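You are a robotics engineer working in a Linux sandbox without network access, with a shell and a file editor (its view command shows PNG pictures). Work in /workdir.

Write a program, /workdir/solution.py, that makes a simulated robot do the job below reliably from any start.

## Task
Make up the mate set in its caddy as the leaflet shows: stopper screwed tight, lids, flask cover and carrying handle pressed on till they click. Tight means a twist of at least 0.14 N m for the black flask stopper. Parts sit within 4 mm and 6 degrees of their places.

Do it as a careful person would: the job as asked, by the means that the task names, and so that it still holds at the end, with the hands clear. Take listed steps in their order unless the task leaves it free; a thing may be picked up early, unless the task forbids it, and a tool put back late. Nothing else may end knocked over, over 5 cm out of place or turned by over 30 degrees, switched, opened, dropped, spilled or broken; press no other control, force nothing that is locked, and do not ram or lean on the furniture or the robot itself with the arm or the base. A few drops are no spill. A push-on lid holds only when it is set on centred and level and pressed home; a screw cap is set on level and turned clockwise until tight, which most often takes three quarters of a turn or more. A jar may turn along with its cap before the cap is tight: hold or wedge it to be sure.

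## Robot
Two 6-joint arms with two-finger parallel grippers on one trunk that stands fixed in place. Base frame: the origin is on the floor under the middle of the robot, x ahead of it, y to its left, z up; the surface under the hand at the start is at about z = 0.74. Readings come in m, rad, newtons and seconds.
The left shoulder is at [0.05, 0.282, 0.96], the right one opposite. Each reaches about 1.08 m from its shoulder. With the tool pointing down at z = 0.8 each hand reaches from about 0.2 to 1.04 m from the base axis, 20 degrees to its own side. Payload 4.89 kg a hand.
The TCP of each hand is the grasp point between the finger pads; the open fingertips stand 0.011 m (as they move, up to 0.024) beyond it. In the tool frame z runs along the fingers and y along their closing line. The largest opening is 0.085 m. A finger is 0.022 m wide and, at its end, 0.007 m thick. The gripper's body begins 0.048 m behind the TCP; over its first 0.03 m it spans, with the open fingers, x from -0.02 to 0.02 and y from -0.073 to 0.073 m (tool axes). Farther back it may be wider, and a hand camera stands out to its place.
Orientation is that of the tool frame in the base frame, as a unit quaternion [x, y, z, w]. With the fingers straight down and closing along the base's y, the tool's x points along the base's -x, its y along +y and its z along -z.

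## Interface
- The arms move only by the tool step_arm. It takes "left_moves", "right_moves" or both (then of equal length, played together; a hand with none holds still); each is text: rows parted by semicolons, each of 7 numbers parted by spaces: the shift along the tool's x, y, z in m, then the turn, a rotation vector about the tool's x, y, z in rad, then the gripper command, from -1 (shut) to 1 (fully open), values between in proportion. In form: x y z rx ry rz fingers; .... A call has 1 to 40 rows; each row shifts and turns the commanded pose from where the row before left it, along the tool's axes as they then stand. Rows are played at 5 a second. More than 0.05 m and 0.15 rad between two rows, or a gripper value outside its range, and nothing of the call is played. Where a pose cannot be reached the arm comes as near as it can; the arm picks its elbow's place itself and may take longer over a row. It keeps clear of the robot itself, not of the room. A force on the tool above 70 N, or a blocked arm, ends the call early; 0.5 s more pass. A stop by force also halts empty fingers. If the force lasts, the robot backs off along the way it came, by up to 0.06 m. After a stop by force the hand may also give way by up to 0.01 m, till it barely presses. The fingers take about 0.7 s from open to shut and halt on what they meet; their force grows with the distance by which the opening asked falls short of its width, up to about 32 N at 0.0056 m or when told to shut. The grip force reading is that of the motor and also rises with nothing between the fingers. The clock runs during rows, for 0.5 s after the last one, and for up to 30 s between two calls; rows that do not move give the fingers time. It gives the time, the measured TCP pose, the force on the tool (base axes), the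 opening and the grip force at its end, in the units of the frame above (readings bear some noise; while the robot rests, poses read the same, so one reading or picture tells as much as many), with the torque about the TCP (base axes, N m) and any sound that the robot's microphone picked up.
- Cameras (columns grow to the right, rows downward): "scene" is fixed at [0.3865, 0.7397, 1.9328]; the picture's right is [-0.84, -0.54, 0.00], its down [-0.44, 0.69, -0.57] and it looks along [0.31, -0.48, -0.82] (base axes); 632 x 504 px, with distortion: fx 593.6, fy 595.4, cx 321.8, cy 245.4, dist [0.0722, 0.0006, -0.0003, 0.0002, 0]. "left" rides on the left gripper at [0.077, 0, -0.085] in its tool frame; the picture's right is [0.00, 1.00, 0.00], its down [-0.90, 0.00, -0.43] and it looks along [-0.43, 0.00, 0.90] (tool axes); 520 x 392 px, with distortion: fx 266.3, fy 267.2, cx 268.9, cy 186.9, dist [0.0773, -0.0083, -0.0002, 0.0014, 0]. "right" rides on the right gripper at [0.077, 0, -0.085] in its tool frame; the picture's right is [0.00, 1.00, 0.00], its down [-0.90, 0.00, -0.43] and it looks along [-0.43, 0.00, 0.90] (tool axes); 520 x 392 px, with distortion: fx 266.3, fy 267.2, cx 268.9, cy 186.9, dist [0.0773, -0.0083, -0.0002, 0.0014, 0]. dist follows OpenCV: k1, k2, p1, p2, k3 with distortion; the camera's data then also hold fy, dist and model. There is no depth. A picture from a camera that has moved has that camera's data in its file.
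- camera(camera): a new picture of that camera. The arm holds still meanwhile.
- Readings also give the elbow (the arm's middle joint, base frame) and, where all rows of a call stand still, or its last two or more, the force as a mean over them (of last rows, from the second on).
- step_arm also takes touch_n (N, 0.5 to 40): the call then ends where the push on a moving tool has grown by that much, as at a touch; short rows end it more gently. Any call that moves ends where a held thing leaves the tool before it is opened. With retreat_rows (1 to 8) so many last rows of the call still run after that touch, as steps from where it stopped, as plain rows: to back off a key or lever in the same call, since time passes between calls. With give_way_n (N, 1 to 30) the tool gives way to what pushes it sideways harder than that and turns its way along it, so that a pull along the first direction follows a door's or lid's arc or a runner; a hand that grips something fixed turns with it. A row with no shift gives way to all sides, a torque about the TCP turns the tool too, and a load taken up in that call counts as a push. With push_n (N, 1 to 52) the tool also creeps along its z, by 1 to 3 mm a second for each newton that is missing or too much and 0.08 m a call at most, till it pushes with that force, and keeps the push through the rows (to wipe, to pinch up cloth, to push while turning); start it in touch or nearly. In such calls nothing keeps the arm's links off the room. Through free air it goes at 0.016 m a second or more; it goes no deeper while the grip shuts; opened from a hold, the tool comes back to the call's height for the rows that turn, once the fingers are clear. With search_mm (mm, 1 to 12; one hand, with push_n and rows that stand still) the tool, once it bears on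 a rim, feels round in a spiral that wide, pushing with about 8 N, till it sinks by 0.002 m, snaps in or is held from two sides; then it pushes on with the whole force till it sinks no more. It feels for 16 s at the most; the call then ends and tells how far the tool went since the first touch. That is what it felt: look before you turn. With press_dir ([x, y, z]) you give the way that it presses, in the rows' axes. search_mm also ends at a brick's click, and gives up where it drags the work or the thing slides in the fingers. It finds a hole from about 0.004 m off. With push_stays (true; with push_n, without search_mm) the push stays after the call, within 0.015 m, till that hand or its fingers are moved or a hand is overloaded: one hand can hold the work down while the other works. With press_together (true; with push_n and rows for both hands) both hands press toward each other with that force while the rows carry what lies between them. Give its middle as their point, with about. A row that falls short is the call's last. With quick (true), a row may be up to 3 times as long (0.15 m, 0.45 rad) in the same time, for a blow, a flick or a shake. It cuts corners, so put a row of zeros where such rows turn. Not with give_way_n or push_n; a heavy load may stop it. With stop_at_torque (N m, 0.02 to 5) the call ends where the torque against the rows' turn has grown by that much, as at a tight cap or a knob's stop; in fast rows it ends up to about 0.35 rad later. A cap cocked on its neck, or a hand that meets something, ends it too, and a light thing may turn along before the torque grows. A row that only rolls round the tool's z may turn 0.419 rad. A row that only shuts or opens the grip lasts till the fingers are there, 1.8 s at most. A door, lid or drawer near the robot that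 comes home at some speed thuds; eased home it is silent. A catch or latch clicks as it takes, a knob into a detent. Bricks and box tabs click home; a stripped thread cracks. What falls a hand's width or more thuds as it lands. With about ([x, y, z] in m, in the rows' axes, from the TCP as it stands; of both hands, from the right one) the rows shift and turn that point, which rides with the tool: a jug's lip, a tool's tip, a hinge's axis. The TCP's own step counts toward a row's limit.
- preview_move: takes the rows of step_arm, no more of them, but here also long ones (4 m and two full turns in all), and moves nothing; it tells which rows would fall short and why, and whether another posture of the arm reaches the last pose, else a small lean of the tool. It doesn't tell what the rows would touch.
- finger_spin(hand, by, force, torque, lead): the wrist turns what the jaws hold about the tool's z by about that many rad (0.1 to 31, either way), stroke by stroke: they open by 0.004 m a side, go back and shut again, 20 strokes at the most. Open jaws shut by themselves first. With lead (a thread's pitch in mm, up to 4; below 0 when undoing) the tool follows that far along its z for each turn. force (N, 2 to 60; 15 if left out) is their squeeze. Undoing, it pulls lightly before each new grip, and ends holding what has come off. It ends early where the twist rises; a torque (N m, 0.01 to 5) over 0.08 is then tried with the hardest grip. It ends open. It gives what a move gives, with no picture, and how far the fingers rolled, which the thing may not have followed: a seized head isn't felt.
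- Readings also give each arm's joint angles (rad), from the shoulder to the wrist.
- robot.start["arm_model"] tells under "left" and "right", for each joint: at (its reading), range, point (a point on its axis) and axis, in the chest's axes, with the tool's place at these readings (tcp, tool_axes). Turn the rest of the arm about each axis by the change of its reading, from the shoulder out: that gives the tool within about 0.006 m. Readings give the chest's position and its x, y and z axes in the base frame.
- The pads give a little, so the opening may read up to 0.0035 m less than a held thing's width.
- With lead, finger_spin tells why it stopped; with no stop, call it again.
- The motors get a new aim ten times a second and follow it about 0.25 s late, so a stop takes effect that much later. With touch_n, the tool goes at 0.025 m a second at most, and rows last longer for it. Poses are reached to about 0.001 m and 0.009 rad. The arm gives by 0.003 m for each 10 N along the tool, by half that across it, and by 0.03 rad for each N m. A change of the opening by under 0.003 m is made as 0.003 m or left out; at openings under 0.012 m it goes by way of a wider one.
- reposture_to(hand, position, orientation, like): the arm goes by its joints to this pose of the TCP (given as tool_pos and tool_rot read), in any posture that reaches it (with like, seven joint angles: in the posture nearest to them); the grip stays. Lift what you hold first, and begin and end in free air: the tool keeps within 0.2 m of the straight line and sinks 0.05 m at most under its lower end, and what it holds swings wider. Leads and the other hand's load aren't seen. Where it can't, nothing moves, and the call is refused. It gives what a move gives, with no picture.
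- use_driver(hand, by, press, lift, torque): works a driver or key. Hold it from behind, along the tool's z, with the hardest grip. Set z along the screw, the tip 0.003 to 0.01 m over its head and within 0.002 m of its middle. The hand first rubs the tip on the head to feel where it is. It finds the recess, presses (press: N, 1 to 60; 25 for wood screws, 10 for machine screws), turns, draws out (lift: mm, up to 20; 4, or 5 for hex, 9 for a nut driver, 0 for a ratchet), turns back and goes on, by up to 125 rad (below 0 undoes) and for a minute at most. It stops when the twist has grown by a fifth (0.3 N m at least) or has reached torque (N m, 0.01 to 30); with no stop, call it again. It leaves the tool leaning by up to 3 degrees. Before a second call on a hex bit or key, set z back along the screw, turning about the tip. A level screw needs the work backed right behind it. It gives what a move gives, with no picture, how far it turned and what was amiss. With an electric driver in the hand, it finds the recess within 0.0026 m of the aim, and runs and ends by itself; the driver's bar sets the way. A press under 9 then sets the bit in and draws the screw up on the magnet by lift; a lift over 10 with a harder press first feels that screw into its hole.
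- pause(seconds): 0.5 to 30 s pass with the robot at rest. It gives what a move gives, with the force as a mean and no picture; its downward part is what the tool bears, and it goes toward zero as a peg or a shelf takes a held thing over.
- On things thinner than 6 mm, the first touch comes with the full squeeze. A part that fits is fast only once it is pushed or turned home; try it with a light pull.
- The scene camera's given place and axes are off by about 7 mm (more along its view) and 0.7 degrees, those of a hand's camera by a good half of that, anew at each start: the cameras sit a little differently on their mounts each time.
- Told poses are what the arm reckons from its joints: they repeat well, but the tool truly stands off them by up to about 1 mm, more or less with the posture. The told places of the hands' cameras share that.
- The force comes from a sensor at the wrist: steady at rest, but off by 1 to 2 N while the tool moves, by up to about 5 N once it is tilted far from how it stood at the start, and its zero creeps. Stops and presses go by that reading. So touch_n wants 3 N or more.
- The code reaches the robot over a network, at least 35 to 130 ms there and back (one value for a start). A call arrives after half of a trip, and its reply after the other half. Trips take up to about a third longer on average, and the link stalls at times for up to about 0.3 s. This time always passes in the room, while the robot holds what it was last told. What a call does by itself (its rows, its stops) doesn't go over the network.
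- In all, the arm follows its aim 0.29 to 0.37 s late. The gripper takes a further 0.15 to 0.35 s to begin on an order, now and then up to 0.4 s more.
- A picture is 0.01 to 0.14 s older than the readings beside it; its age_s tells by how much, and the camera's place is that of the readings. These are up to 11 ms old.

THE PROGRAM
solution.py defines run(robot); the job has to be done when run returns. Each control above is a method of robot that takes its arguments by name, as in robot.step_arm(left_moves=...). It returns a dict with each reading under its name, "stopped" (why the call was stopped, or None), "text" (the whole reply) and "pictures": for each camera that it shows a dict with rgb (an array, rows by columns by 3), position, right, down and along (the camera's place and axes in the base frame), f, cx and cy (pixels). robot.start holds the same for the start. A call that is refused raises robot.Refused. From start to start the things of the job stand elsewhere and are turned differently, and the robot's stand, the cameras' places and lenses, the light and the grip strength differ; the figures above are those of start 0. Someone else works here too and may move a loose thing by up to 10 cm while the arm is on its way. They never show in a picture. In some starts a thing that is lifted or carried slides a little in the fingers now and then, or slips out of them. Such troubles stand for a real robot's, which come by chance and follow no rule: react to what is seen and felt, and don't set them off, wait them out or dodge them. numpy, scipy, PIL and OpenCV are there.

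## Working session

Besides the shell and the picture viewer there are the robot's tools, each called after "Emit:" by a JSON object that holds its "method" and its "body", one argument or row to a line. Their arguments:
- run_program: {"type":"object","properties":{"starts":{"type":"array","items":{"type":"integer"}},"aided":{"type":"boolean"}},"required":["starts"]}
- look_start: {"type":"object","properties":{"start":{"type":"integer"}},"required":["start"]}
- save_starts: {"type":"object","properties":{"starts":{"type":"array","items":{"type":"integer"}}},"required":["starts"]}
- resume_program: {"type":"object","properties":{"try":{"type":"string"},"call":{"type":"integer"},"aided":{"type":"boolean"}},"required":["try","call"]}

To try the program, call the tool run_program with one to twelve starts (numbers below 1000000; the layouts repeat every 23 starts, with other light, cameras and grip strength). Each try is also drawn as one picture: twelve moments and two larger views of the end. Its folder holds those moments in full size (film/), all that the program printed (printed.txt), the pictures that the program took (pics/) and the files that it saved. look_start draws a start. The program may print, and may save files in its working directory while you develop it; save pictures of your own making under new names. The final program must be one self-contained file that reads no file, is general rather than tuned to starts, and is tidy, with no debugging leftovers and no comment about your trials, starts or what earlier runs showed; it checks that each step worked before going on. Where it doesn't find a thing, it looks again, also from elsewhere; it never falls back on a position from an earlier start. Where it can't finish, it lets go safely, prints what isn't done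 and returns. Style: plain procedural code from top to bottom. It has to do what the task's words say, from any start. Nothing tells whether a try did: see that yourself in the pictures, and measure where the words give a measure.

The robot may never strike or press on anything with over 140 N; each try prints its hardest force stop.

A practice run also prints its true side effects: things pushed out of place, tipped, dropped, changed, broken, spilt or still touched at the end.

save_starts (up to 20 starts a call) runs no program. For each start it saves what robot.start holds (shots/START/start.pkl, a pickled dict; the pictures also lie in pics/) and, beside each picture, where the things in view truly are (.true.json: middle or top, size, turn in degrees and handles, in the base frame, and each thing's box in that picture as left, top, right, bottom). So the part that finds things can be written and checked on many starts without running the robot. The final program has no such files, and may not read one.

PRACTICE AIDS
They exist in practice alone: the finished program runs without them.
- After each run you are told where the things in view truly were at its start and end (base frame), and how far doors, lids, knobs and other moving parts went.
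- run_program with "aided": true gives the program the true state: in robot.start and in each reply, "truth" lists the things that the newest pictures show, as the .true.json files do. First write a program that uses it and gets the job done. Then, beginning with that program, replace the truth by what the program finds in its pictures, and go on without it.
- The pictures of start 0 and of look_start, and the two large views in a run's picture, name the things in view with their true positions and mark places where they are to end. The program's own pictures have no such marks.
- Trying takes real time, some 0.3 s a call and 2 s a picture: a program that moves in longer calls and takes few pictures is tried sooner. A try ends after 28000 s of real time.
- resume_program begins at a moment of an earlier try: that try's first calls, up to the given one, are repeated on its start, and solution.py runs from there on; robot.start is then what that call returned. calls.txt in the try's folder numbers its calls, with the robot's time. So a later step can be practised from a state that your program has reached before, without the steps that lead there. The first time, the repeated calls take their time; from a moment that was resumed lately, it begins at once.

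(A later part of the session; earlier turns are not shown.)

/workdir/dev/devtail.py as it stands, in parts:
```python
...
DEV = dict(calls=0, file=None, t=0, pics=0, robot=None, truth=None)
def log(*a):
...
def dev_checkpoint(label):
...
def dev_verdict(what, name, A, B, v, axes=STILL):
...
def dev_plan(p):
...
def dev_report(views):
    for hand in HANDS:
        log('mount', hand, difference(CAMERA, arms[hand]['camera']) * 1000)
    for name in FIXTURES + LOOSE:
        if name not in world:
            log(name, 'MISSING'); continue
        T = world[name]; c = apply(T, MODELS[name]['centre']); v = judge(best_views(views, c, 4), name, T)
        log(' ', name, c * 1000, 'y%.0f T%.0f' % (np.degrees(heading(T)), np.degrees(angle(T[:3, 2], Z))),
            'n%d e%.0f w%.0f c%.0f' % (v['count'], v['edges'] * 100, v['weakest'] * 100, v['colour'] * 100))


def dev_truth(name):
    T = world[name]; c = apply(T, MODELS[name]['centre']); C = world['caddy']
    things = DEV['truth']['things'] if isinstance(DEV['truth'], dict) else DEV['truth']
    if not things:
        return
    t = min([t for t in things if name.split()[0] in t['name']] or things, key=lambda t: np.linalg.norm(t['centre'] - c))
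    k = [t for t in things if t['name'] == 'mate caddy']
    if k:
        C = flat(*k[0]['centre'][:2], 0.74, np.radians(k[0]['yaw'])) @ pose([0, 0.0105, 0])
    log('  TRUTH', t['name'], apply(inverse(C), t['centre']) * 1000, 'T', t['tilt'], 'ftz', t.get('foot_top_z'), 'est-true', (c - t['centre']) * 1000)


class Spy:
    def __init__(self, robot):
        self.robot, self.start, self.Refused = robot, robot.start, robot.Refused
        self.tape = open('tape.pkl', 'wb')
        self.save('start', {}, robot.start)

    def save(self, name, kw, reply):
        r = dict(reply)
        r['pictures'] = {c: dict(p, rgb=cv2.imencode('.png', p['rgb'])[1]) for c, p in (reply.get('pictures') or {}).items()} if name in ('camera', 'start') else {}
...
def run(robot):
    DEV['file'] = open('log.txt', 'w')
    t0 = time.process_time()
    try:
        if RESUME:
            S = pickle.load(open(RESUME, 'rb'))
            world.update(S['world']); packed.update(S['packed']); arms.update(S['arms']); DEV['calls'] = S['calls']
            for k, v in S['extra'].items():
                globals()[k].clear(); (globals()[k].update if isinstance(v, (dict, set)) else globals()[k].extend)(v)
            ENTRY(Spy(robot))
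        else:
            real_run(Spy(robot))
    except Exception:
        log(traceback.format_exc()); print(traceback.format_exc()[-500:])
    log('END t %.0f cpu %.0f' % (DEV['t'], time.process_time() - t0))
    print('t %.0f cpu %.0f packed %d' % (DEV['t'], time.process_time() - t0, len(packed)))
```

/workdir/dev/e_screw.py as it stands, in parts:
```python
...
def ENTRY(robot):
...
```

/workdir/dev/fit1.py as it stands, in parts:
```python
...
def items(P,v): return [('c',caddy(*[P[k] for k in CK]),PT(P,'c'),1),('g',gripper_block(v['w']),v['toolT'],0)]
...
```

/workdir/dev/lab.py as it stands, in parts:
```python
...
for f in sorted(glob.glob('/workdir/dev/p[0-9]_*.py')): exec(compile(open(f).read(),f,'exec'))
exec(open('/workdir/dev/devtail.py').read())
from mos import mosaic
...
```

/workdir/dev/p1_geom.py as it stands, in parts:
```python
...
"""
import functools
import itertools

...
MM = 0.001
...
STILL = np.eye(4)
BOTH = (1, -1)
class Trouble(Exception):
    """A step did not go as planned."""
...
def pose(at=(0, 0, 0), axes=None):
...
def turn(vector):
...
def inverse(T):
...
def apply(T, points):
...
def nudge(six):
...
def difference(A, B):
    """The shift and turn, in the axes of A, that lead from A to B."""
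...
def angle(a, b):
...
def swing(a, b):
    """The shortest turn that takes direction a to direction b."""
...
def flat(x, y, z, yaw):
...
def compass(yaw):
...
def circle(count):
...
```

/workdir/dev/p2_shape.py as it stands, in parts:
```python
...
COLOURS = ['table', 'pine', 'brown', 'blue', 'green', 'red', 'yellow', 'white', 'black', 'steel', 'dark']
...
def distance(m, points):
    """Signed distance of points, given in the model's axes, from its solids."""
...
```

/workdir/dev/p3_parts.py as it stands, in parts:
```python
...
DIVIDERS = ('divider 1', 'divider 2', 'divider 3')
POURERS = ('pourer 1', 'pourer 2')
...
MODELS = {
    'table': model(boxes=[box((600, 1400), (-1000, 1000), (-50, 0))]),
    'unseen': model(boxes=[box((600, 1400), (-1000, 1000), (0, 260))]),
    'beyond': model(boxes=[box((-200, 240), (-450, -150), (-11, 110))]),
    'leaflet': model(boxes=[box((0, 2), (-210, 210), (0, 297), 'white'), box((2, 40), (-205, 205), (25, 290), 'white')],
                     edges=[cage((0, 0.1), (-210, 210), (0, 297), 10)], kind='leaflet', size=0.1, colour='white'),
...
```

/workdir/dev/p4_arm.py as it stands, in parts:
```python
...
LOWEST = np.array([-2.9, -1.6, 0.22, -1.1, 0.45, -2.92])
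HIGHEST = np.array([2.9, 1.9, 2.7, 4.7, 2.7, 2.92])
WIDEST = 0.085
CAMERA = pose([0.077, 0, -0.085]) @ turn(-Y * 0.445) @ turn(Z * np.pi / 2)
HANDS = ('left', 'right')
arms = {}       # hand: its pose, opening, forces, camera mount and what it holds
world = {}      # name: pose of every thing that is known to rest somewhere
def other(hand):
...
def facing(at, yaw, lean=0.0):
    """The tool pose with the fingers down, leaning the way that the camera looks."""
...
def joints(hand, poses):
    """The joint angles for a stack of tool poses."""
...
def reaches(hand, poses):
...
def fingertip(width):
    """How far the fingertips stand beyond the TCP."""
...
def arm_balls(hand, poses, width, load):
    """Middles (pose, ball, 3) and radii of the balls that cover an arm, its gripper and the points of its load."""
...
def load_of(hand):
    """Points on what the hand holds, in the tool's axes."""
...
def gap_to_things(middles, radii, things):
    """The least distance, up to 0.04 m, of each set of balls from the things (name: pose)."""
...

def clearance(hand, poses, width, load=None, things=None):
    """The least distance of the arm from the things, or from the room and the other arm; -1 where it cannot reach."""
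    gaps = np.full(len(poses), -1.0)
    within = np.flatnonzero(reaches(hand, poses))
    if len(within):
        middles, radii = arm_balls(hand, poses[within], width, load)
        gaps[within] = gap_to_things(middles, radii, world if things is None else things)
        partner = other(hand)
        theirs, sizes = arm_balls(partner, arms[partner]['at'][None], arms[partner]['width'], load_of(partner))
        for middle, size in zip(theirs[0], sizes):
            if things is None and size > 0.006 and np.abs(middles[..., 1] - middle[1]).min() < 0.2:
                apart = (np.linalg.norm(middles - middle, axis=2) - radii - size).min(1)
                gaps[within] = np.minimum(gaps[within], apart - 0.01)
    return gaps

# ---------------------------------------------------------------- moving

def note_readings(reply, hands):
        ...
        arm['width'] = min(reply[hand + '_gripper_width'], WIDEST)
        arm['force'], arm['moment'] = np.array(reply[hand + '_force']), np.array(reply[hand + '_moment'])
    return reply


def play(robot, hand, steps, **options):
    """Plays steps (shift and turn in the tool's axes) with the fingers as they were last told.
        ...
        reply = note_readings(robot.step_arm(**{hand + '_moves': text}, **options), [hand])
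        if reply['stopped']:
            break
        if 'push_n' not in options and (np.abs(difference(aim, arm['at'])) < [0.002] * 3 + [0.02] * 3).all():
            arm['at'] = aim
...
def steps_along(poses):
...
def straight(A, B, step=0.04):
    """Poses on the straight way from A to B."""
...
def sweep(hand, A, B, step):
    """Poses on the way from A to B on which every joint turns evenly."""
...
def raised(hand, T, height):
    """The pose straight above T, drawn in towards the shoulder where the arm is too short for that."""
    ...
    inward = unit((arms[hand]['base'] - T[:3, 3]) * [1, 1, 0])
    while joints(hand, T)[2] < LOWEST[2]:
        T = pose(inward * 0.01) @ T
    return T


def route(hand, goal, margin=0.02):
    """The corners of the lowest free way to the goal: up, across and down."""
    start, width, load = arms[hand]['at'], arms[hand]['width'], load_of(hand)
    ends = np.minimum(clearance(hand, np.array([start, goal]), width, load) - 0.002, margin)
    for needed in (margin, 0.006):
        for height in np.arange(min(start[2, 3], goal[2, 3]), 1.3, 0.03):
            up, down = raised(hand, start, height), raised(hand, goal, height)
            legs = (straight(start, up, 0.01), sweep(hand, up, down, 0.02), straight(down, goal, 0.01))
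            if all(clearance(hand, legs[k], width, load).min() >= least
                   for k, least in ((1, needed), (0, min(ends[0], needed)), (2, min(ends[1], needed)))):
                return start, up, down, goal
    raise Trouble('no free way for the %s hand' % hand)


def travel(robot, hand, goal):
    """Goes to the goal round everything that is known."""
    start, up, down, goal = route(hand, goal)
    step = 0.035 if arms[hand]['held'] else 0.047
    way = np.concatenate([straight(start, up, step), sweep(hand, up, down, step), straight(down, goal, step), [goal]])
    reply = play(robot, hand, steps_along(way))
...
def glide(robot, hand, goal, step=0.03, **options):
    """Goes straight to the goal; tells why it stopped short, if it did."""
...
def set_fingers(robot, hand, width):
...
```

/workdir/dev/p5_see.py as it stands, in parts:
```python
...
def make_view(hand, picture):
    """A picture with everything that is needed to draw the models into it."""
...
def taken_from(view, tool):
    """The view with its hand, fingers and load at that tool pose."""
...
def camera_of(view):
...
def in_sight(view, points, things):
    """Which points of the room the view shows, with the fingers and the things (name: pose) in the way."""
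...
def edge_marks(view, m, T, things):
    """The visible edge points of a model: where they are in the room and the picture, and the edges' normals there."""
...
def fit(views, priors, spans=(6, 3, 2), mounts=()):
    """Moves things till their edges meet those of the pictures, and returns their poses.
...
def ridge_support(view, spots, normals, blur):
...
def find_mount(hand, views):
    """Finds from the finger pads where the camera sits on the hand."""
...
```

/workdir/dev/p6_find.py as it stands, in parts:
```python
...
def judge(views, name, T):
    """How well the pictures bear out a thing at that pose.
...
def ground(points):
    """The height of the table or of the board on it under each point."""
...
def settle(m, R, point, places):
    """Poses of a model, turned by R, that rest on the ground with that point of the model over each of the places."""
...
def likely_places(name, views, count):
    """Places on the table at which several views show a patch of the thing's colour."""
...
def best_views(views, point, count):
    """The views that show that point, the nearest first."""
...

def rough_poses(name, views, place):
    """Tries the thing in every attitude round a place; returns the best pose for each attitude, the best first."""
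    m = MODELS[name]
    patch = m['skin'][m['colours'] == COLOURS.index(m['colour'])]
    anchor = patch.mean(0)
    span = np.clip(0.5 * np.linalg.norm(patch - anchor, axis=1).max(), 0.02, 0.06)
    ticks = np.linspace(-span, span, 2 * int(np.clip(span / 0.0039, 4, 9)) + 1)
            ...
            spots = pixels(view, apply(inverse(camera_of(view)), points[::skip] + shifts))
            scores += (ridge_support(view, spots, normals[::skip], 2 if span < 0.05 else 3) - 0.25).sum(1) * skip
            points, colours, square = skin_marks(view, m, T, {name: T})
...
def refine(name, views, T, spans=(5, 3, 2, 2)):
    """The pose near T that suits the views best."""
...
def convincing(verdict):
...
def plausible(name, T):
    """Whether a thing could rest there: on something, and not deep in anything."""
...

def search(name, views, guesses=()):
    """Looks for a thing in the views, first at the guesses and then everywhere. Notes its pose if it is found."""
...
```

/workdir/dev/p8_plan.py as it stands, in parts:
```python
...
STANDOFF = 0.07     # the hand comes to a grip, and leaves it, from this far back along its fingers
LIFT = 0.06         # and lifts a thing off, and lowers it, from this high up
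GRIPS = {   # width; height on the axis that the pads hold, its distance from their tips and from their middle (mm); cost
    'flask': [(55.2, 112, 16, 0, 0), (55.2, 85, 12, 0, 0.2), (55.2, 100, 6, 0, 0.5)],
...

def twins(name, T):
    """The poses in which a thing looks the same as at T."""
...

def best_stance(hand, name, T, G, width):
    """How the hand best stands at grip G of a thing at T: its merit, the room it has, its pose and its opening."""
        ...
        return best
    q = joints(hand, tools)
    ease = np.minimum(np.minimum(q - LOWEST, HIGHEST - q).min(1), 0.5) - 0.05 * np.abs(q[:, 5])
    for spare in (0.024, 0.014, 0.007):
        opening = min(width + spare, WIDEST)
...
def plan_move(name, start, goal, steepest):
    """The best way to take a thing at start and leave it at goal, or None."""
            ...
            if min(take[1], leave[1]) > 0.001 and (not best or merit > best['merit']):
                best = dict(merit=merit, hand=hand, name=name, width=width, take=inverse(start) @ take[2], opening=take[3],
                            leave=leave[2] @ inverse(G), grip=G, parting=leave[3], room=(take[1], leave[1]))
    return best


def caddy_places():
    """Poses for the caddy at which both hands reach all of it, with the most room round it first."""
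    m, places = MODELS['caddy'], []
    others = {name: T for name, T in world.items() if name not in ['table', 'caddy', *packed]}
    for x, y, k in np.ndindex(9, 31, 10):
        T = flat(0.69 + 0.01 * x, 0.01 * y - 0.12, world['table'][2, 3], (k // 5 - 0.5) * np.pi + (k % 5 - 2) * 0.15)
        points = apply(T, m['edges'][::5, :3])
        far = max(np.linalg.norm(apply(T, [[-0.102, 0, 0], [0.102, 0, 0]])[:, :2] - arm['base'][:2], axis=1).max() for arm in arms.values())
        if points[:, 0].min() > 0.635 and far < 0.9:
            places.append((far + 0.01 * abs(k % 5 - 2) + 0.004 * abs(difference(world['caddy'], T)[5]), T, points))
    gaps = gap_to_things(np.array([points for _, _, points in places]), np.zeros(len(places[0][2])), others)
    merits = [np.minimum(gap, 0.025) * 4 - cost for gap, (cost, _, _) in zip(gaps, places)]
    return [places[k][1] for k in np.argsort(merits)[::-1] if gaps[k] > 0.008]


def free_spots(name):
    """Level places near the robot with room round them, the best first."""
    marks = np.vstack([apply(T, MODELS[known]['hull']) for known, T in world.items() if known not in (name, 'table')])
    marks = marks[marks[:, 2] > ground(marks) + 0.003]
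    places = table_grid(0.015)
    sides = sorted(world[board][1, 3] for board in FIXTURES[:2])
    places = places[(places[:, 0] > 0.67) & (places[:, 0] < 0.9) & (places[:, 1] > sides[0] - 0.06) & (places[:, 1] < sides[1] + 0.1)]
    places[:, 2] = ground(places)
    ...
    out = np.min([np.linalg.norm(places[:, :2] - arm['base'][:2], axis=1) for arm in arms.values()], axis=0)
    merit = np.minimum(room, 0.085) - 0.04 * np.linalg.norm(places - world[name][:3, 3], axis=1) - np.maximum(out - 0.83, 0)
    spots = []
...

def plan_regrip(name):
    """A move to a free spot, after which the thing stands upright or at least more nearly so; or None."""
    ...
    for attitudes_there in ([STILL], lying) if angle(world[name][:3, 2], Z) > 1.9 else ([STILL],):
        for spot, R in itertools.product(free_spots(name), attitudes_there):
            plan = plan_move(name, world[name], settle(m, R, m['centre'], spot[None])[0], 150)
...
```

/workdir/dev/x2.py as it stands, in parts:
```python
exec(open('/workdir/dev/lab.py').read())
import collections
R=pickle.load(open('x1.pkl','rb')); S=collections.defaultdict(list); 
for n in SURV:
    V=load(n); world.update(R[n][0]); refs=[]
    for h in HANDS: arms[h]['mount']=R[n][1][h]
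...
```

View /workdir/start0/pics/000_scene.png

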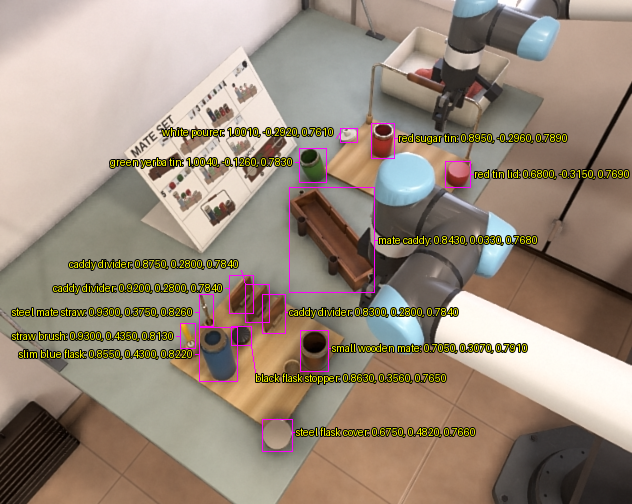

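```bash
cd /workdir/dev; cp -r /workdir/dev /workdir/dev_bak1 2>/dev/null; python - <<'EOF'
import re
s=open('p4_arm.py').read()
old=s[s.index('def clearance('):s.index('# ---------------------------------------------------------------- moving')]
new='''def gap_to_arm(middles, radii, hand, at, width):
    """The least distance, up to 0.06 m, of each set of balls from an arm whose tool stands at that pose."""
    gaps = np.full(len(middles), 0.06)
    theirs, sizes = arm_balls(hand, at[None], width, load_of(hand))
    for middle, size in zip(theirs[0], sizes):
        if size > 0.006 and np.abs(middles[..., 1] - middle[1]).min() < 0.2:
            gaps = np.minimum(gaps, (np.linalg.norm(middles - middle, axis=2) - radii - size).min(1))
    return gaps


def clearance(hand, poses, width, load=None, things=None):
    """The least distance of the arm from the things, or from the room and the other arm; -1 where it cannot reach."""
    gaps = np.full(len(poses), -1.0)
    within = np.flatnonzero(reaches(hand, poses))
    if len(within):
        middles, radii = arm_balls(hand, poses[within], width, load)
        gaps[within] = gap_to_things(middles, radii, world if things is None else things)
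        if things is None:
            partner = arms[other(hand)]
            apart = gap_to_arm(middles, radii, other(hand), partner['at'], partner['width'])
            gaps[within] = np.minimum(gaps[within], apart - 0.01)
    return gaps


'''
s=s.replace(old,new)
s=s.replace('''        arm['force'], arm['moment'] = np.array(reply[hand + '_force']), np.array(reply[hand + '_moment'])
    return reply
''','''        arm['twist'] = reply[hand + '_moment'][2]
        arm['clicked'] = arm['clicked'] or any(sound in str(reply.get('heard')) for sound in ('snap', 'click'))
    return reply
''')
s=s.replace('''        if reply['stopped']:
            break
        if 'push_n\'''','''        if arm['held'] and (arm['width'] < 0.003 or 'left the tool' in str(reply['stopped'])):
            raise Trouble('the %s slipped out of the fingers' % arm['held'])
        if reply['stopped']:
            break
        if 'push_n\'''')
old=s[s.index('def route('):s.index('def travel(')]
new='''def route(hand, goal, margin=0.02):
    """The corners of the lowest free way to the goal: up, across and down.

    An empty hand that has far to go passes over the tallest of the loose things, wherever they may stand by now.
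    """
    start, width, load = arms[hand]['at'], arms[hand]['width'], load_of(hand)
    ends = np.minimum(clearance(hand, np.array([start, goal]), width, load) - 0.002, margin)
    aloft = 0.94 if load is None and np.linalg.norm((goal - start)[:2, 3]) > 0.05 else 0
    for needed in (margin, 0.006):
        for height in np.arange(max(min(start[2, 3], goal[2, 3]), aloft), 1.3, 0.03):
            up, down = raised(hand, start, height), raised(hand, goal, height)
            legs = (straight(start, up, 0.01), sweep(hand, up, down, 0.02), straight(down, goal, 0.01))
            if all(clearance(hand, legs[k], width, load).min() >= least
                   for k, least in ((1, needed), (0, min(ends[0], needed)), (2, min(ends[1], needed)))):
                return start, up, down, goal
    raise Trouble('there is no free way for the %s hand' % hand)


'''
s=s.replace(old,new)
s=s.replace('''    while joints(hand, T)[2] < LOWEST[2]:
        T = pose(inward * 0.01) @ T
    return T''','''    for _ in range(30):
        if joints(hand, T)[2] < LOWEST[2]:
            T = pose(inward * 0.01) @ T
    return T''')
open('p4_arm.py','w').write(s)

s=open('p6_find.py').read()
old=s[s.index('def search('):]
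new='''def findings(name, views, poses, spans):
    """Those of the poses that hold up when they are refined, each with its evidence and the verdict on it."""
    found = []
    for T in poses:
        T = refine(name, views, T, spans)
        verdict = judge(views, name, T)
        if convincing(verdict) and plausible(name, T):
            found.append(dict(verdict, evidence=verdict['evidence'] / len(views), pose=T))
    return found


def adopt_best(name, found):
    if found:
        world[name] = max(found, key=lambda finding: finding['evidence'])['pose']
    return bool(found)


def search(name, views, guesses=()):
    """Looks for a thing in the views, first at the guesses and then everywhere. Notes its pose if it is found."""
    m, found = MODELS[name], []
    for guess in guesses:
        near = best_views(views, apply(guess, m['centre']), 4)
        found += findings(name, near, [guess], (5, 3, 2, 2)) if near else []
    for place in [] if found else likely_places(name, views, 5):
        near, spans = best_views(views, place, 4), (9, 6, 3, 2) if m['reach'] > 0.1 else (5, 3, 2, 2)
        found += findings(name, near, rough_poses(name, near, place)[:4], spans) if near else []
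        if any(finding['weakest'] > 0.6 for finding in found):
            break
    return adopt_best(name, found)
'''
s=s.replace(old,new)
s=s.replace('''            scores += (ridge_support(view, spots, normals[::skip], 2 if span < 0.05 else 3) - 0.25).sum(1) * skip''',
'''            blur = 2 + (span > 0.05) + 2 * (np.linalg.norm(camera_of(view)[:3, 3] - place) < 0.3)
            scores += (ridge_support(view, spots, normals[::skip], int(blur)) - 0.25).sum(1) * skip''')
s=s.replace('''    patch = m['skin'][m['colours'] == COLOURS.index(m['colour'])]
    anchor = patch.mean(0)
''','''    patch = patch_of(m)
    anchor = patch.mean(0)
''')
s=s.replace('''def rough_poses(''','''def patch_of(m):
    """The skin points that have a model's main colour."""
    return m['skin'][m['colours'] == COLOURS.index(m['colour'])]


def rough_poses(''')
open('p6_find.py','w').write(s)
EOF
cat > p7_track.py <<'EOF'


# ---------------------------------------------------------------- keeping track of the room

SURVEYS = [   # for the left hand: x, y, yaw, lean and opening
    [(0.72, 0.33, 0, 0, 0.085), (0.84, 0.33, 0, 0.2, 0.085), (0.80, 0.42, 1.4, 0, 0.06), (0.78, 0.30, -1.57, 0, 0.03),
     (0.72, 0.05, -1.3, 0.1, 0.085), (0.78, 0.20, 2.4, 0, 0.085)],
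    [(0.62, 0.45, 0.5, 0, 0.085), (0.80, 0.55, 0.5, 0.2, 0.085), (0.88, 0.40, -0.5, 0.3, 0.06), (0.88, 0.15, 0.6, 0.2, 0.03),
     (0.80, 0.05, -0.3, 0.2, 0.085), (0.64, 0.10, 0, 0, 0.085), (0.70, 0.30, -2.2, 0, 0.085)]]
RACKS = {'divider 1': ('left board', 10, -75), 'divider 2': ('left board', 55, -75), 'divider 3': ('left board', 100, -75),
         'straw': ('left board', 110, 20), 'brush': ('left board', 110, 80), 'handle': ('right board', 0, -100)}
FIXTURES = ('left board', 'right board', 'leaflet')
LOOSE = ('caddy', 'handle', *DIVIDERS, 'straw', 'brush', 'flask', 'mate', 'green tin', 'red tin', 'green lid', 'red lid',
         'stopper', *POURERS, 'cover')
RESTING = np.array([0.006, 0.006, 0.0005, 0.02, 0.02, 0.05])
STANDING = np.array([0.006, 0.006, 0.0003, 0.002, 0.002, 0.05])
GRIPPED = np.array([0.004, 0.0002, 0.002, 0.003, 0.06, 0.003])

packed = {}     # name: what it is packed on, and its place there


def look(robot, hand):
    """Takes a picture with a hand's camera, whose place also tells the tool's pose more finely than the readings."""
    arm = arms[hand]
    view = arm['view'] = make_view(hand, robot.camera(camera=hand)['pictures'][hand])
    arm['offset'] = 0.7 * arm['offset'] + 0.3 * (view['tool'][:3, 3] - arm['told'][:3, 3])
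    arm['at'] = view['tool']
    return view


def park(robot, hand):
    """Takes a hand out of the other's way; with a load it stays over the table."""
    goal = facing([0.72 if arms[hand]['held'] else 0.5, 0.5 * arms[hand]['side'], 1.1], 0)
    while arms[hand]['held'] and goal[2, 3] < 1.25 and clearance(hand, goal[None], arms[hand]['width'], load_of(hand))[0] < 0.02:
        goal[2, 3] += 0.03
    if np.linalg.norm(arms[hand]['at'][:3, 3] - goal[:3, 3]) > 0.02:
        travel(robot, hand, goal)


def survey(robot, number):
    """Pictures of the whole table from each hand that is free."""
    views = []
    for hand in HANDS:
        if not arms[hand]['held']:
            park(robot, other(hand))
            for x, y, yaw, lean, width in SURVEYS[number % 2]:
                goal = facing([x, 0.06 + y * arms[hand]['side'], 1.09], yaw * arms[hand]['side'], lean)
                if clearance(hand, goal[None], WIDEST)[0] > 0.01:
                    arms[hand]['grip'] = 2 * width / WIDEST - 1
                    travel(robot, hand, goal)
                    views.append(look(robot, hand))
    return views


def calibrate(views):
    """Corrects the camera mounts and the poses of all things together."""
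    poses = {name: levelled(name, T) if name in LOOSE else T for name, T in world.items() if name in LOOSE + FIXTURES[:2]}
    priors = {name: (T, STILL, play_of(name, T)) for name, T in poses.items()}
    world.update(fit(views, priors, (5, 3, 2, 2), HANDS))


def play_of(name, T):
    """How far a thing that rests at that pose may be off."""
    return STANDING if angle(T[:3, 2], Z) < 0.001 or name in packed else RESTING


def levelled(name, T):
    """The pose, made exact if the thing is packed or seems to stand upright on level ground."""
    m = MODELS[name]
    if name in packed:
        seat = world[packed[name][0]] @ packed[name][1]
        return pose(np.r_[T[:2, 3], seat[2, 3]], seat[:3, :3]) if m['kind'] == 'round' else seat
    under = ground(apply(T, m['hull'][m['hull'][:, 2] < 0.006]))
    if angle(T[:3, 2], Z) > 0.14 or np.ptp(under) > 0 or abs(T[2, 3] - under[0]) > 0.003:
        return T
    T = pose(apply(T, m['centre'])) @ swing(T[:3, 2], Z) @ pose(-T[:3, :3] @ m['centre'], T[:3, :3])
    return pose(Z * (under[0] - T[2, 3])) @ T


def rack_poses(name):
    if name not in RACKS or RACKS[name][0] not in world:
        return []
    board, x, y = RACKS[name]
    return [world[board] @ pose([x * MM, y * MM, 0])]


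def missing():
    return [name for name in FIXTURES + LOOSE if name not in world and name not in [arm['held'] for arm in arms.values()]]


def find_missing(views, names):
    for name in missing():
        if name in names and search(name, views, rack_poses(name)) and name in LOOSE:
            world[name] = levelled(name, world[name])
        if name == 'right board' and name in world:
            world['beyond'] = world[name]


def learn_room(robot):
    """The first survey: finds the cameras' mounts and everything on the table."""
    world['table'] = world['unseen'] = pose(Z * 0.74)
    for hand in HANDS:
        glide(robot, hand, raised(hand, arms[hand]['at'], 1.09))
    views = []
    for number in range(2):
        views += survey(robot, number)
        for hand in HANDS if number == 0 else ():
            find_mount(hand, [view for view in views if view['hand'] == hand][1:4])
        unseen = world.pop('unseen')
        for names in (FIXTURES + ('caddy',), LOOSE):
            find_missing(views, names)
            calibrate(views)
        dev_report(views)  # DEV
        if not missing():
            return
        world['unseen'] = unseen
    del world['unseen']


def move_in_mind(name, T):
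    """Notes a new pose of a thing, and with the caddy that of everything in it."""
    change = T @ inverse(world[name])
    for moved in [name] + (list(packed) if name == 'caddy' else []):
        world[moved] = change @ world[moved]


def refit(name, views, T, axes, play):
    """The pose near T that the views show, and the verdict on it. A far pose must be clearly better than a near one."""
    found = []
    for spans in ((3, 2, 2), (12, 8, 5, 3, 2)):
        U = fit(views, {name: (T, axes, play)}, spans)[name]
        found.append((U, judge(views, name, U)))
    near, far = (verdict['weakest'] + verdict['edges'] for _, verdict in found)
    dev_verdict('far' if far > near + 0.15 else 'near', name, T, *found[int(far > near + 0.15)], axes)  # DEV
    return found[int(far > near + 0.15)]


def confirm(name, views):
    """Corrects a thing's pose from the views; tells whether it is still there."""
    T = levelled(name, world[name])
    T, verdict = refit(name, views, T, STILL, play_of(name, T))
    if convincing(verdict):
        move_in_mind(name, T)
    return convincing(verdict)


def expect(name, views):
    if not confirm(name, views):
        raise Trouble('the %s is not where it should be' % name)


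def confirm_load(hand, view):
    """Corrects the pose of the held thing in the fingers, in which it may have slid."""
    arm = arms[hand]
    T, verdict = refit(arm['held'], [view], view['tool'] @ arm['hold'], view['tool'], GRIPPED)
    dev_held(hand, T)  # DEV
    if not convincing(verdict):
        raise Trouble('the %s does not sit in the fingers as it was taken' % arm['held'])
    arm['hold'], view['loads'][arm['held']] = inverse(view['tool']) @ T, T


def look_again(robot, number):
    """A new survey after a mishap: what is no longer where it was is looked for."""
    views = survey(robot, number)
    for name in [name for name in LOOSE if name in world]:
        near = best_views(views, apply(world[name], MODELS[name]['centre']), 3)
        if name in packed:
            verdict = judge(near, name, world[name])
            dev_verdict('packed', name, world[name], world[name], verdict)  # DEV
            if verdict['count'] > 40 and verdict['edges'] < 0.25 and verdict['colour'] < 0.4:
                del packed[name], world[name]
        elif near and not confirm(name, near):
            before = {gone: world.pop(gone) for gone in [name] + (list(packed) if name == 'caddy' else [])}
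            if name == 'caddy':
                now = world[name] if search(name, views) else before[name]
                world.update(before)
                move_in_mind(name, now)
    find_missing(views, FIXTURES + LOOSE)
    dev_report(views)  # DEV


def inspect(robot, name):
    """Looks closely at a thing from three sides, to tell how it stands or lies."""
    m, T = MODELS[name], world[name]
    middle = apply(T, m['centre'])
    hand = min(HANDS, key=lambda hand: np.linalg.norm(arms[hand]['base'] - middle))
    park(robot, other(hand))
    set_fingers(robot, hand, WIDEST)
    tools = np.array([facing(middle, yaw, lean) @ pose(-Z * (0.09 + m['reach'])) for yaw in circle(12) for lean in (0, 0.35, 0.7)])
    tools = tools[clearance(hand, tools, WIDEST) > 0.025]
    others = {known: U for known, U in world.items() if known != name}
    shares = np.array([in_sight(taken_from(arms[hand]['view'], U), apply(T, m['hull'][::4]), others).mean() for U in tools])
    eyes, views = (tools @ CAMERA)[:, :3, 3], []
    merits = shares ** 3 * (eyes[:, 2] - middle[2])
    for _ in range(min(3, len(tools))):
        k = merits.argmax()
        travel(robot, hand, tools[k])
        views.append(look(robot, hand))
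        merits = merits * np.minimum(np.linalg.norm(eyes - eyes[k], axis=1), 0.2)
    poses = [T] + rough_poses(name, views, apply(T, patch_of(m).mean(0)))[:6] if views else []
    if not adopt_best(name, findings(name, views, poses, (9, 6, 3, 2, 2))):
        del world[name]
        raise Trouble('the %s is not where it should be' % name)
    world[name] = levelled(name, world[name])
    dev_verdict('inspect', name, T, world[name], judge(views, name, world[name]))  # DEV
    dev_rest(name)  # DEV
EOF
python - <<'EOF'
s=open('/workdir/dev/p8_plan.py').read()
old=s[s.index('GRIPS = {'):s.index('def twins(')]
new='''ENDWISE = pose([0, 0, 0.038]) @ turn(X * np.pi / 2)
ROUND_BAR = [pose(Z * 0.204) @ turn(X * a) @ pose(-Z * 0.204) for a in (-1.57, -1.2, -0.8, 0.8, 1.2, 1.57)]
GRIPS = {   # width; height on the axis that the pads hold, its distance from their tips and from their middle (mm); cost; axes
    'flask': [(55.2, 112, 16, 0, 0), (55.2, 85, 12, 0, 0.2), (55.2, 100, 6, 0, 0.5)],
    'mate': [(56.4, 68, 16, 0, 0), (56.4, 70, 6, 4, 0.3), (55.2, 45, 8, 0, 0.6)],
    'stopper': [(40, 22, 6, 0, 0), (40, 21, 4, 5, 0.2), (40, 22, 10, 0, 0.3), (28, 7, 5, 4, 0.6)],
    'cover': [(55.2, 24, 15, 0, 0), (55.2, 26, 6, 4, 0.3)],
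    'straw': [(6.6, 132, 14, 0, 0), (6.6, 100, 1.5, 0, 0.5)],
    'brush': [(11.6, 105, 14, 0, 0), (11.6, 95, 4, 0, 0.5)],
    'handle': [(19.8, 204, 13, 0, 0), (19.8, 204, 7, 0, 0.3), *[(19.8, 204, 6, 0, 1, site) for site in ROUND_BAR]],
    'caddy': [(9, 36, 12, 0, 0, flat(0, 0.0355 * s, 0, yaw)) for s in BOTH for yaw in (0, np.pi)],
    **dict.fromkeys(('green tin', 'red tin'), [(55.2, 56, 13, 0, 0), (55.2, 56, 6, 4, 0.3), (55.2, 40, 8, 0, 0.6),
                                               (76, 10, 6, 0, 2.5, ENDWISE)]),
    **dict.fromkeys(('green lid', 'red lid'), [(56.8, 22, 14, 0, 0), (56.8, 24, 6, 4, 0.3)]),
    **dict.fromkeys(DIVIDERS, [(68.6, 56, 12, 0, 0), (68.6, 57, 4, 5, 0.3), (68.6, 54, 0, 6, 0.6),
                               (6, 54, 14, 0, 0.7, turn(Z * np.pi / 2))]),
    **dict.fromkeys(POURERS, [(17.6, 19, 6.5, 0, 0), (17.6, 18, 4, 6, 0.2), (48.8, 9.5, 4, 0, 0.8)])}


def grips_for(name, steepest):
    """Tool poses in a thing's axes, each with the width there and a cost, the cheapest first."""
    grips = []
    for (width, height, depth, aside, cost, *site), degrees in itertools.product(GRIPS[name], range(-150, 151, 10)):
        pitch = np.radians(degrees)
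        pads = pose([-np.sign(pitch) * aside * MM, 0, depth * MM - fingertip(width * MM)])
        G = (site[0] if site else STILL) @ facing(Z * height * MM, 0, pitch) @ pads
        if angle(G[:3, 2], -Z) < np.radians(steepest + 1) and (cost < 1 or abs(degrees) <= 10):
            grips.append((G, width * MM, cost + abs(pitch) + 0.1 * (pitch > 0)))
    return sorted(grips, key=lambda grip: grip[2])


'''
s=s.replace(old,new)
s=s.replace('''                best = dict(merit=merit, hand=hand, name=name, width=width, take=inverse(start) @ take[2], opening=take[3],
                            leave=leave[2] @ inverse(G), grip=G, parting=leave[3], room=(take[1], leave[1]))''',
'''                best = dict(merit=merit, hand=hand, name=name, width=width, take=inverse(start) @ take[2], opening=take[3],
                            grip=G, goal=goal)
                best.update(leave=leave[2] @ inverse(G), parting=leave[3], room=(take[1], leave[1]))  # DEV''')
old=s[s.index('def caddy_places('):s.index('def free_spots(')]
new='''def caddy_places():
    """Poses for the caddy at which the hands reach their parts' places; with room round it and off the edge at first."""
    m, places = MODELS['caddy'], []
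    others = {name: T for name, T in world.items() if name not in ['table', 'caddy', *packed]}
    for x, y, k in np.ndindex(9, 31, 10):
        T = flat(0.69 + 0.01 * x, 0.01 * y - 0.12, world['table'][2, 3], (k // 5 - 0.5) * np.pi + (k % 5 - 2) * 0.15)
        points = apply(T, m['edges'][::5, :3])
        far = max(np.linalg.norm(apply(T, [-X * end, X * end])[:, :2] - arms[hand]['base'][:2], axis=1).max()
                  for hand, end in zip(HANDS, (0.102, 0.07)))
        if points[:, 0].min() > 0.635 and far < 0.9:
            cost = 3 * max(far - 0.86, 0) - min(T[0, 3], 0.74) + 0.01 * abs(k % 5 - 2) + 0.004 * abs(difference(world['caddy'], T)[5])
            places.append((cost, T, points))
    gaps = gap_to_things(np.array([points for _, _, points in places]), np.zeros(len(places[0][2])), others)
    merits = [np.minimum(gap, 0.03) * 4 - cost for gap, (cost, _, _) in zip(gaps, places)]
    return [places[k][1] for k in np.argsort(merits)[::-1] if gaps[k] > 0.008]


'''
s=s.replace(old,new)
s=s.replace('''    sides = sorted(world[board][1, 3] for board in FIXTURES[:2])
''','''    sides = sorted(world.get(board, STILL)[1, 3] for board in FIXTURES[:2])
''')
old=s[s.index('def plan_regrip('):]
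new='''def plan_aside(name, attitudes_there):
    """A move to a free spot, at which the thing is left in one of these attitudes; or None."""
    m = MODELS[name]
    for spot, R in itertools.product(free_spots(name), attitudes_there):
        plan = plan_move(name, world[name], settle(m, R, m['centre'], spot[None])[0], 150)
        if plan:
            return plan


def lying(name):
    return [turn(Z * a) @ turn((X if name == 'handle' else Y) * np.pi / 2) for a in circle(6)]


def plan_clearing(name):
    """A move that takes the nearest loose neighbour away from a thing, or None."""
    hull = apply(world[name], MODELS[name]['hull'])
    gaps = {known: distance(MODELS[known], apply(inverse(T), hull)).min() for known, T in world.items()
            if known in LOOSE[1:] and known != name and known not in packed and known not in RACKS}
    for known in sorted(gaps, key=gaps.get):
        plan = gaps[known] < 0.06 and (plan_aside(known, [STILL]) or plan_aside(known, lying(known)))
        if plan:
            return plan


def plan_screwing():
    """Which hand holds the flask, its pose, and the poses through which the other hand can turn the stopper."""
    flask, best = world['flask'], (0, None, None, None)
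    tops = np.array([facing(flask[:3, 3] + Z * (0.147 + fingertip(0.04)), yaw) for yaw in circle(24)])
    others = {name: T for name, T in world.items() if name not in ('flask', 'stopper')}
    for helper in HANDS:
        worker = other(helper)
        turns = tops[np.argsort(-arms[worker]['side'] * joints(worker, tops)[:, 5])]
        free, balls = clearance(worker, turns, 0.056, None, others) > 0.008, arm_balls(worker, turns, 0.056, None)
        grips = [facing(Z * height, 0, lean) for height in (0.095, 0.11) for lean in (-1.57, -1.35)]
        for tool in np.concatenate([twins('flask', flask) @ G for G in grips]) if free.any() else ():
            room = clearance(helper, tool @ np.array([pose(-Z * STANDOFF * k) for k in (0, 0.3, 0.6, 1.2)]), 0.075, None, world).min()
            if room > 0.003:
                clear = np.flatnonzero(free & (gap_to_arm(*balls, helper, tool, 0.055) > 0.025))
                stroke = max(np.split(clear, np.flatnonzero(np.diff(clear) > 1) + 1), key=len)[:14]
                merit = min(room, 0.01) + 0.001 * len(stroke) + 0.004 * ease_of(joints(helper, tool))
                if len(stroke) > 4 and merit > best[0]:
                    best = (merit, helper, tool, turns[stroke])
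    if not best[1]:
        raise Trouble('there is no way to hold the flask and turn its stopper')
    return best[1:]
'''
s=s.replace(old,new)
s=s.replace('''    q = joints(hand, tools)
    ease = np.minimum(np.minimum(q - LOWEST, HIGHEST - q).min(1), 0.5) - 0.05 * np.abs(q[:, 5])
''','''    ease = ease_of(joints(hand, tools))
''')
s=s.replace('''def best_stance(''','''def ease_of(q):
    """How far the joints are from their limits."""
    return np.minimum(np.minimum(q - LOWEST, HIGHEST - q).min(-1), 0.5) - 0.05 * np.abs(q[..., 5])


def best_stance(''')
open('/workdir/dev/p8_plan.py','w').write(s)
EOF
cat > p9_job.py <<'EOF'


# ---------------------------------------------------------------- handling

PECKS = [(0, 0), (0, 1), (0, -1), (1.3, 0), (-1.3, 0), (1.4, 1.8), (-1.4, -1.8), (1.4, -1.8), (-1.4, 1.8), (0, 3), (0, -3)]


def let_go(robot, hand, opening):
    """Opens the fingers and draws them back."""
    arm = arms[hand]
    if arm['held']:
        world[arm['held']], arm['held'] = arm['at'] @ arm['hold'], None
    set_fingers(robot, hand, opening)
    glide(robot, hand, arm['at'] @ pose(-Z * STANDOFF), 0.02)


def close_on(robot, hand, name, tool, width, opening):
    """Comes to a grip (a tool pose in the thing's axes), looking on the way, and shuts the fingers there."""
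    arm = arms[hand]
    set_fingers(robot, hand, opening)
    travel(robot, hand, world[name] @ tool @ pose(-Z * STANDOFF))
    views = [look(robot, hand)]
    expect(name, views)
    glide(robot, hand, world[name] @ tool @ pose(-Z * (STANDOFF - 0.01)))
    if not glide(robot, hand, world[name] @ tool, touch_n=6) and confirm(name, views + [look(robot, hand)]):
        set_fingers(robot, hand, 0)
        log('width', arm['width'] * 1000, width * 1000)  # DEV
        if abs(arm['width'] - width) < 0.004:
            return
    let_go(robot, hand, opening)
    raise Trouble('the fingers did not get hold of the %s' % name)


def take(robot, plan):
    """Grips a thing as planned and lifts it."""
    hand, name = plan['hand'], plan['name']
    arm = arms[hand]
    dev_plan(plan)  # DEV
    park(robot, other(hand))
    close_on(robot, hand, name, plan['take'], plan['width'], plan['opening'])
    off = difference(world.pop(name) @ plan['take'], arm['at'])
    log('grip off', off * 1000)  # DEV
    arm.update(held=name, hold=inverse(plan['grip'] @ nudge(off * [1, 0, 1, 0, 1, 0])), span=plan['width'])
    glide(robot, hand, pose(Z * LIFT) @ arm['at'], 0.02)
    confirm_load(hand, look(robot, hand))


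def stance_at(hand, goal):
    """The twin of the goal at which the held thing is best left, and the opening with which to leave it; or None."""
    arm = arms[hand]
    _, room, tool, opening = best_stance(hand, arm['held'], goal, inverse(arm['hold']), arm['span'])
    return (tool @ arm['hold'], opening) if room > -0.001 else None


def above(hand, seat):
    """How high the held thing stands over its seat."""
    return (arms[hand]['at'] @ arms[hand]['hold'])[2, 3] - seat[2, 3]


def set_down(robot, hand, goals):
    """Sets the held thing down on the table, at the first of the goals that the hand can serve."""
    arm, name = arms[hand], arms[hand]['held']
    goal, opening = next(filter(None, (stance_at(hand, goal) for goal in goals)), (None, None))
    if goal is None:
        raise Trouble('there is no place to set the %s down' % name)
    travel(robot, hand, pose(Z * 0.03) @ goal @ inverse(arm['hold']))
    with contextlib.suppress(Trouble):
        confirm_load(hand, look(robot, hand))
    glide(robot, hand, pose(Z * 0.025) @ goal @ inverse(arm['hold']))
    glide(robot, hand, pose(-Z * 0.008) @ goal @ inverse(arm['hold']), 0.003, touch_n=5)
    log('down', above(hand, goal) * 1000)  # DEV
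    let_go(robot, hand, opening)
    world[name] = goal
    confirm(name, [look(robot, hand)])


def put_aside(robot, hand):
    """Sets the held thing down at a free spot, upright if it can stand."""
    name = arms[hand]['held']
    m, spots = MODELS[name], free_spots(name, arms[hand]['at'][:3, 3])
    choices = itertools.product(([STILL] if name in DIVIDERS or name not in RACKS else []) + lying(name), spots)
    set_down(robot, hand, [settle(m, R, m['centre'], spot[None])[0] for R, spot in choices])


def vantage(hand, hover, seat, host):
    """A tool pose near hover from which the camera sees most of the host round the seat, past the load."""
    shifts = [compass(a) * out + Z * up for up in (0, 0.03, 0.07) for out in (0.035, 0.06) for a in circle(8)]
    tools = np.array([pose(shift) @ hover for shift in shifts if seat[0, 3] + shift[0] > 0.665])
    gaps, merits = clearance(hand, tools, arms[hand]['width'], load_of(hand)), []
    for T, gap in zip(tools, gaps):
        view = taken_from(arms[hand]['view'], T)
        points = edge_marks(view, MODELS[host], world[host], {**world, **view['loads']})[0]
        near = np.exp(-0.5 * (np.linalg.norm(points - seat[:3, 3], axis=1) / 0.06) ** 2)
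        merits.append((near / np.linalg.norm(points - camera_of(view)[:3, 3], axis=1)).sum() * np.clip(gap / 0.012, -1, 1))
    return tools[np.argmax(merits)]


def press(robot, hand, force, rows=5):
    down = (arms[hand]['at'][:3, :3].T @ -Z).tolist()
    play(robot, hand, [np.zeros(6)] * rows, push_n=force, press_dir=down)


def insert(robot, hand, seat, opening):
    """Carries the held part over its seat, looks at both, feels it in, presses it home and lets go."""
    arm, name = arms[hand], arms[hand]['held']
    host, _, entry, caught, _, forces = STEPS[name]
    local = inverse(world[host]) @ seat
    park(robot, other(hand))
    travel(robot, hand, vantage(hand, pose(Z * (entry + 20) * MM) @ seat @ inverse(arm['hold']), seat, host))
    view = look(robot, hand)
    confirm_load(hand, view)
    if host != 'caddy':
        confirm('caddy', [view])
    expect(host, [view])
    seat = world[host] @ local
    travel(robot, hand, pose(Z * (entry + 20) * MM) @ seat @ inverse(arm['hold']))
    glide(robot, hand, pose(Z * (entry + 12) * MM) @ seat @ inverse(arm['hold']))
    confirm_load(hand, look(robot, hand))
    dev_truth_host(host)  # DEV
    arm['clicked'], height = False, (entry + 3) * MM
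    for x, y in PECKS:
        aim = seat @ pose([x * MM, y * MM, 0]) @ inverse(arm['hold'])
        glide(robot, hand, pose(Z * (height + 0.003)) @ aim)
        glide(robot, hand, pose(-Z * 0.005) @ aim, 0.003, touch_n=5)
        height = above(hand, seat)
        log('touch', (x, y), height * 1000, difference(seat, arm['at'] @ arm['hold']) * 1000)  # DEV
        if height < caught * MM:
            break
    for force in forces if height < caught * MM else ():
        if not arm['clicked']:
            press(robot, hand, force)
            height = above(hand, seat)
            log('pressed', force, height * 1000)  # DEV
    if height > 0.003 and not arm['clicked']:
        glide(robot, hand, pose(Z * ((entry + 20) * MM - height)) @ arm['at'], 0.02)
        raise Trouble('the %s does not go in' % name)
    if arm['clicked']:
        fastened.add(name)
    let_go(robot, hand, opening)
    world[name] = seat
    return look(robot, hand)


def press_from_above(robot, name):
    """Presses a part home with the tips of the shut fingers."""
    top = facing(Z * (MODELS[name]['hull'][:, 2].max() + 0.012 + fingertip(0)), 0)
    _, room, tool, _, hand = max(((*best_stance(hand, name, world[name], top, 0), hand) for hand in HANDS), key=lambda stance: stance[0])
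    if room < 0.002:
        raise Trouble('there is no way to press on the %s' % name)
    park(robot, other(hand))
    set_fingers(robot, hand, 0)
    travel(robot, hand, pose(Z * 0.03) @ tool)
    arms[hand]['clicked'] = False
    glide(robot, hand, pose(-Z * 0.02) @ tool, 0.005, touch_n=5)
    press(robot, hand, 36, 10)
    glide(robot, hand, pose(Z * STANDOFF) @ arms[hand]['at'], 0.02)
    if arms[hand]['clicked']:
        fastened.add(name)
    set_fingers(robot, hand, WIDEST)
    return look(robot, hand)


def screw_tight(robot):
    """One hand holds the flask while the other turns the stopper, stroke by stroke, till the twist is well over the mark."""
    helper, tool, stroke = plan_screwing()
    worker, rolls = other(helper), [np.r_[0, 0, 0, 0, 0, np.pi / 36]] * 3 * (len(stroke) - 1)
    log('screw', helper, tool[:3, 3] * 1000, tool[:3, 2] * 100, len(stroke))  # DEV
    top = inverse(world['flask']) @ stroke[0]
    park(robot, worker)
    close_on(robot, helper, 'flask', inverse(world['flask']) @ tool, 0.0552, 0.075)
    try:
        set_fingers(robot, worker, 0.056)
        travel(robot, worker, world['flask'] @ top @ pose(-Z * STANDOFF))
        view = look(robot, worker)
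        expect('flask', [view])
        expect('stopper', [view])
        dev_truth_host('flask')  # DEV
        top = world['flask'] @ top
        glide(robot, worker, top @ pose(-Z * 0.03))
        if glide(robot, worker, top, touch_n=6):
            raise Trouble('the fingers met something at the stopper')
        for _ in range(int(20 / (len(rolls) * np.pi / 36)) + 1):
            set_fingers(robot, worker, 0)
            if abs(arms[worker]['width'] - 0.04) > 0.004:
                raise Trouble('the fingers did not get hold of the stopper')
            play(robot, worker, rolls, push_n=5, stop_at_torque=TWIST)
            log('stroke', (arms[worker]['at'][2, 3] - top[2, 3]) * 1000, 'twist', arms[worker]['twist'] * 100)  # DEV
            if arms[worker]['twist'] > 0.75 * TWIST:
                return fastened.add('stopper')
            set_fingers(robot, worker, 0.056)
            play(robot, worker, steps_along(sweep(worker, arms[worker]['at'], top, 0.047)))
        raise Trouble('the stopper does not get tight')
    finally:
        let_go(robot, worker, 0.056)
        look(robot, worker)
        park(robot, worker)
        let_go(robot, helper, 0.075)


# ---------------------------------------------------------------- the job

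TWIST = 0.35
CLICKING = ('red lid', 'green lid', 'cover', 'handle')
STEPS = {   # part: what it goes on and where; heights over that at which it enters and is surely in (mm); steepest grip; pushes
    'divider 1': ('caddy', (-68, 0, 8), 38, 30, 30, [14]),
    'divider 2': ('caddy', (0, 0, 8), 38, 30, 30, [14]),
    'divider 3': ('caddy', (68, 0, 8), 38, 30, 30, [14]),
    'green tin': ('caddy', (-34, 0, 8), 66, 6, 60, [6]),
    'red tin': ('caddy', (34, 0, 8), 66, 6, 60, [6]),
    'mate': ('caddy', (102, 0, 8), 66, 6, 60, [6]),
    'flask': ('caddy', (-102, 0, 8), 66, 6, 60, [6]),
    'stopper': ('flask', (0, 0, 134.5), 8, 3, 30, []),
    'pourer 1': ('green tin', (0, 0, 69), 7, 4, 20, [18]),
    'pourer 2': ('red tin', (0, 0, 69), 7, 4, 20, [18]),
    'red lid': ('red tin', (0, 0, 64.5), 31, 6, 20, [12, 18, 24]),
    'green lid': ('green tin', (0, 0, 64.5), 31, 6, 20, [12, 18, 24]),
    'cover': ('flask', (0, 0, 126), 31, 6, 20, [12, 18, 24]),
    'straw': ('caddy', (-68, -50, 6), 50, 40, 40, [5]),
    'brush': ('caddy', (68, -50, 6), 50, 40, 40, [5]),
    'handle': ('caddy', (0, 0, 18), 28, 20, 20, [12, 18, 24])}

fastened = set()    # the parts that have clicked or been screwed tight, and the caddy once it stands at its working place


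def holder(name):
    return next((hand for hand in HANDS if arms[hand]['held'] == name), None)


def seat_of(name):
    return world[STEPS[name][0]] @ pose(np.array(STEPS[name][1]) * MM)


def seated(name):
    """Whether a part rests at its seat, as far as can be seen."""
    if name not in world:
        return False
    shift = apply(world[name], MODELS[name]['centre']) - apply(seat_of(name), MODELS[name]['centre'])
    return np.hypot(*shift[:2]) < 0.005 and abs(shift[2]) < 0.008 and angle(world[name][:3, 2], Z) < 0.2


def fetch(robot, name, mishaps):
    """Takes a part so that it can be put in; first changes its attitude or clears a neighbour away if need be."""
    for _ in range(6):
        if name not in RACKS and (mishaps or name == 'stopper') or angle(world[name][:3, 2], Z) > (0.1 if name in RACKS else 0.001):
            inspect(robot, name)
        plan = plan_move(name, world[name], seat_of(name), STEPS[name][4])
        if not plan and name in RACKS:
            plan = plan_move(name, world[name], seat_of(name), 90)
        if plan:
            return take(robot, plan)
        plan = (name in DIVIDERS or name not in RACKS) and plan_aside(name, [STILL])
        plan = plan or angle(world[name][:3, 2], Z) > 1 and plan_aside(name, lying(name)) or plan_clearing(name)
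        if not plan:
            break
        take(robot, plan)
        set_down(robot, plan['hand'], [plan['goal']])
    raise Trouble('there is no way to grip the %s' % name)


def place_caddy(robot):
    """Sets the caddy where both hands can work on it."""
    goals = caddy_places() if 'caddy' in world else []
    if not holder('caddy'):
        plan = next(filter(None, (plan_move('caddy', world['caddy'], goal, 20) for goal in goals[:5])), None)
        if not plan:
            raise Trouble('there is no way to move the caddy')
        take(robot, plan)
        arms[plan['hand']]['goals'] = [plan['goal']] + goals[:5]
    set_down(robot, holder('caddy'), arms[holder('caddy')]['goals'])
    fastened.add('caddy')


def pack(robot, name, mishaps):
    """Puts one part in its place, fastens it and checks it."""
    host, at = STEPS[name][:2]
    if holder(name) and (mishaps % 2 == 0 or not stance_at(holder(name), seat_of(name))):
        put_aside(robot, holder(name))
    view = None
    if not seated(name):
        if not holder(name):
            fetch(robot, name, mishaps)
        stance = stance_at(holder(name), seat_of(name))
        if not stance:
            raise Trouble('the %s cannot be put in as it is held' % name)
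        view = insert(robot, holder(name), *stance)
    if name in CLICKING and name not in fastened:
        view = press_from_above(robot, name)
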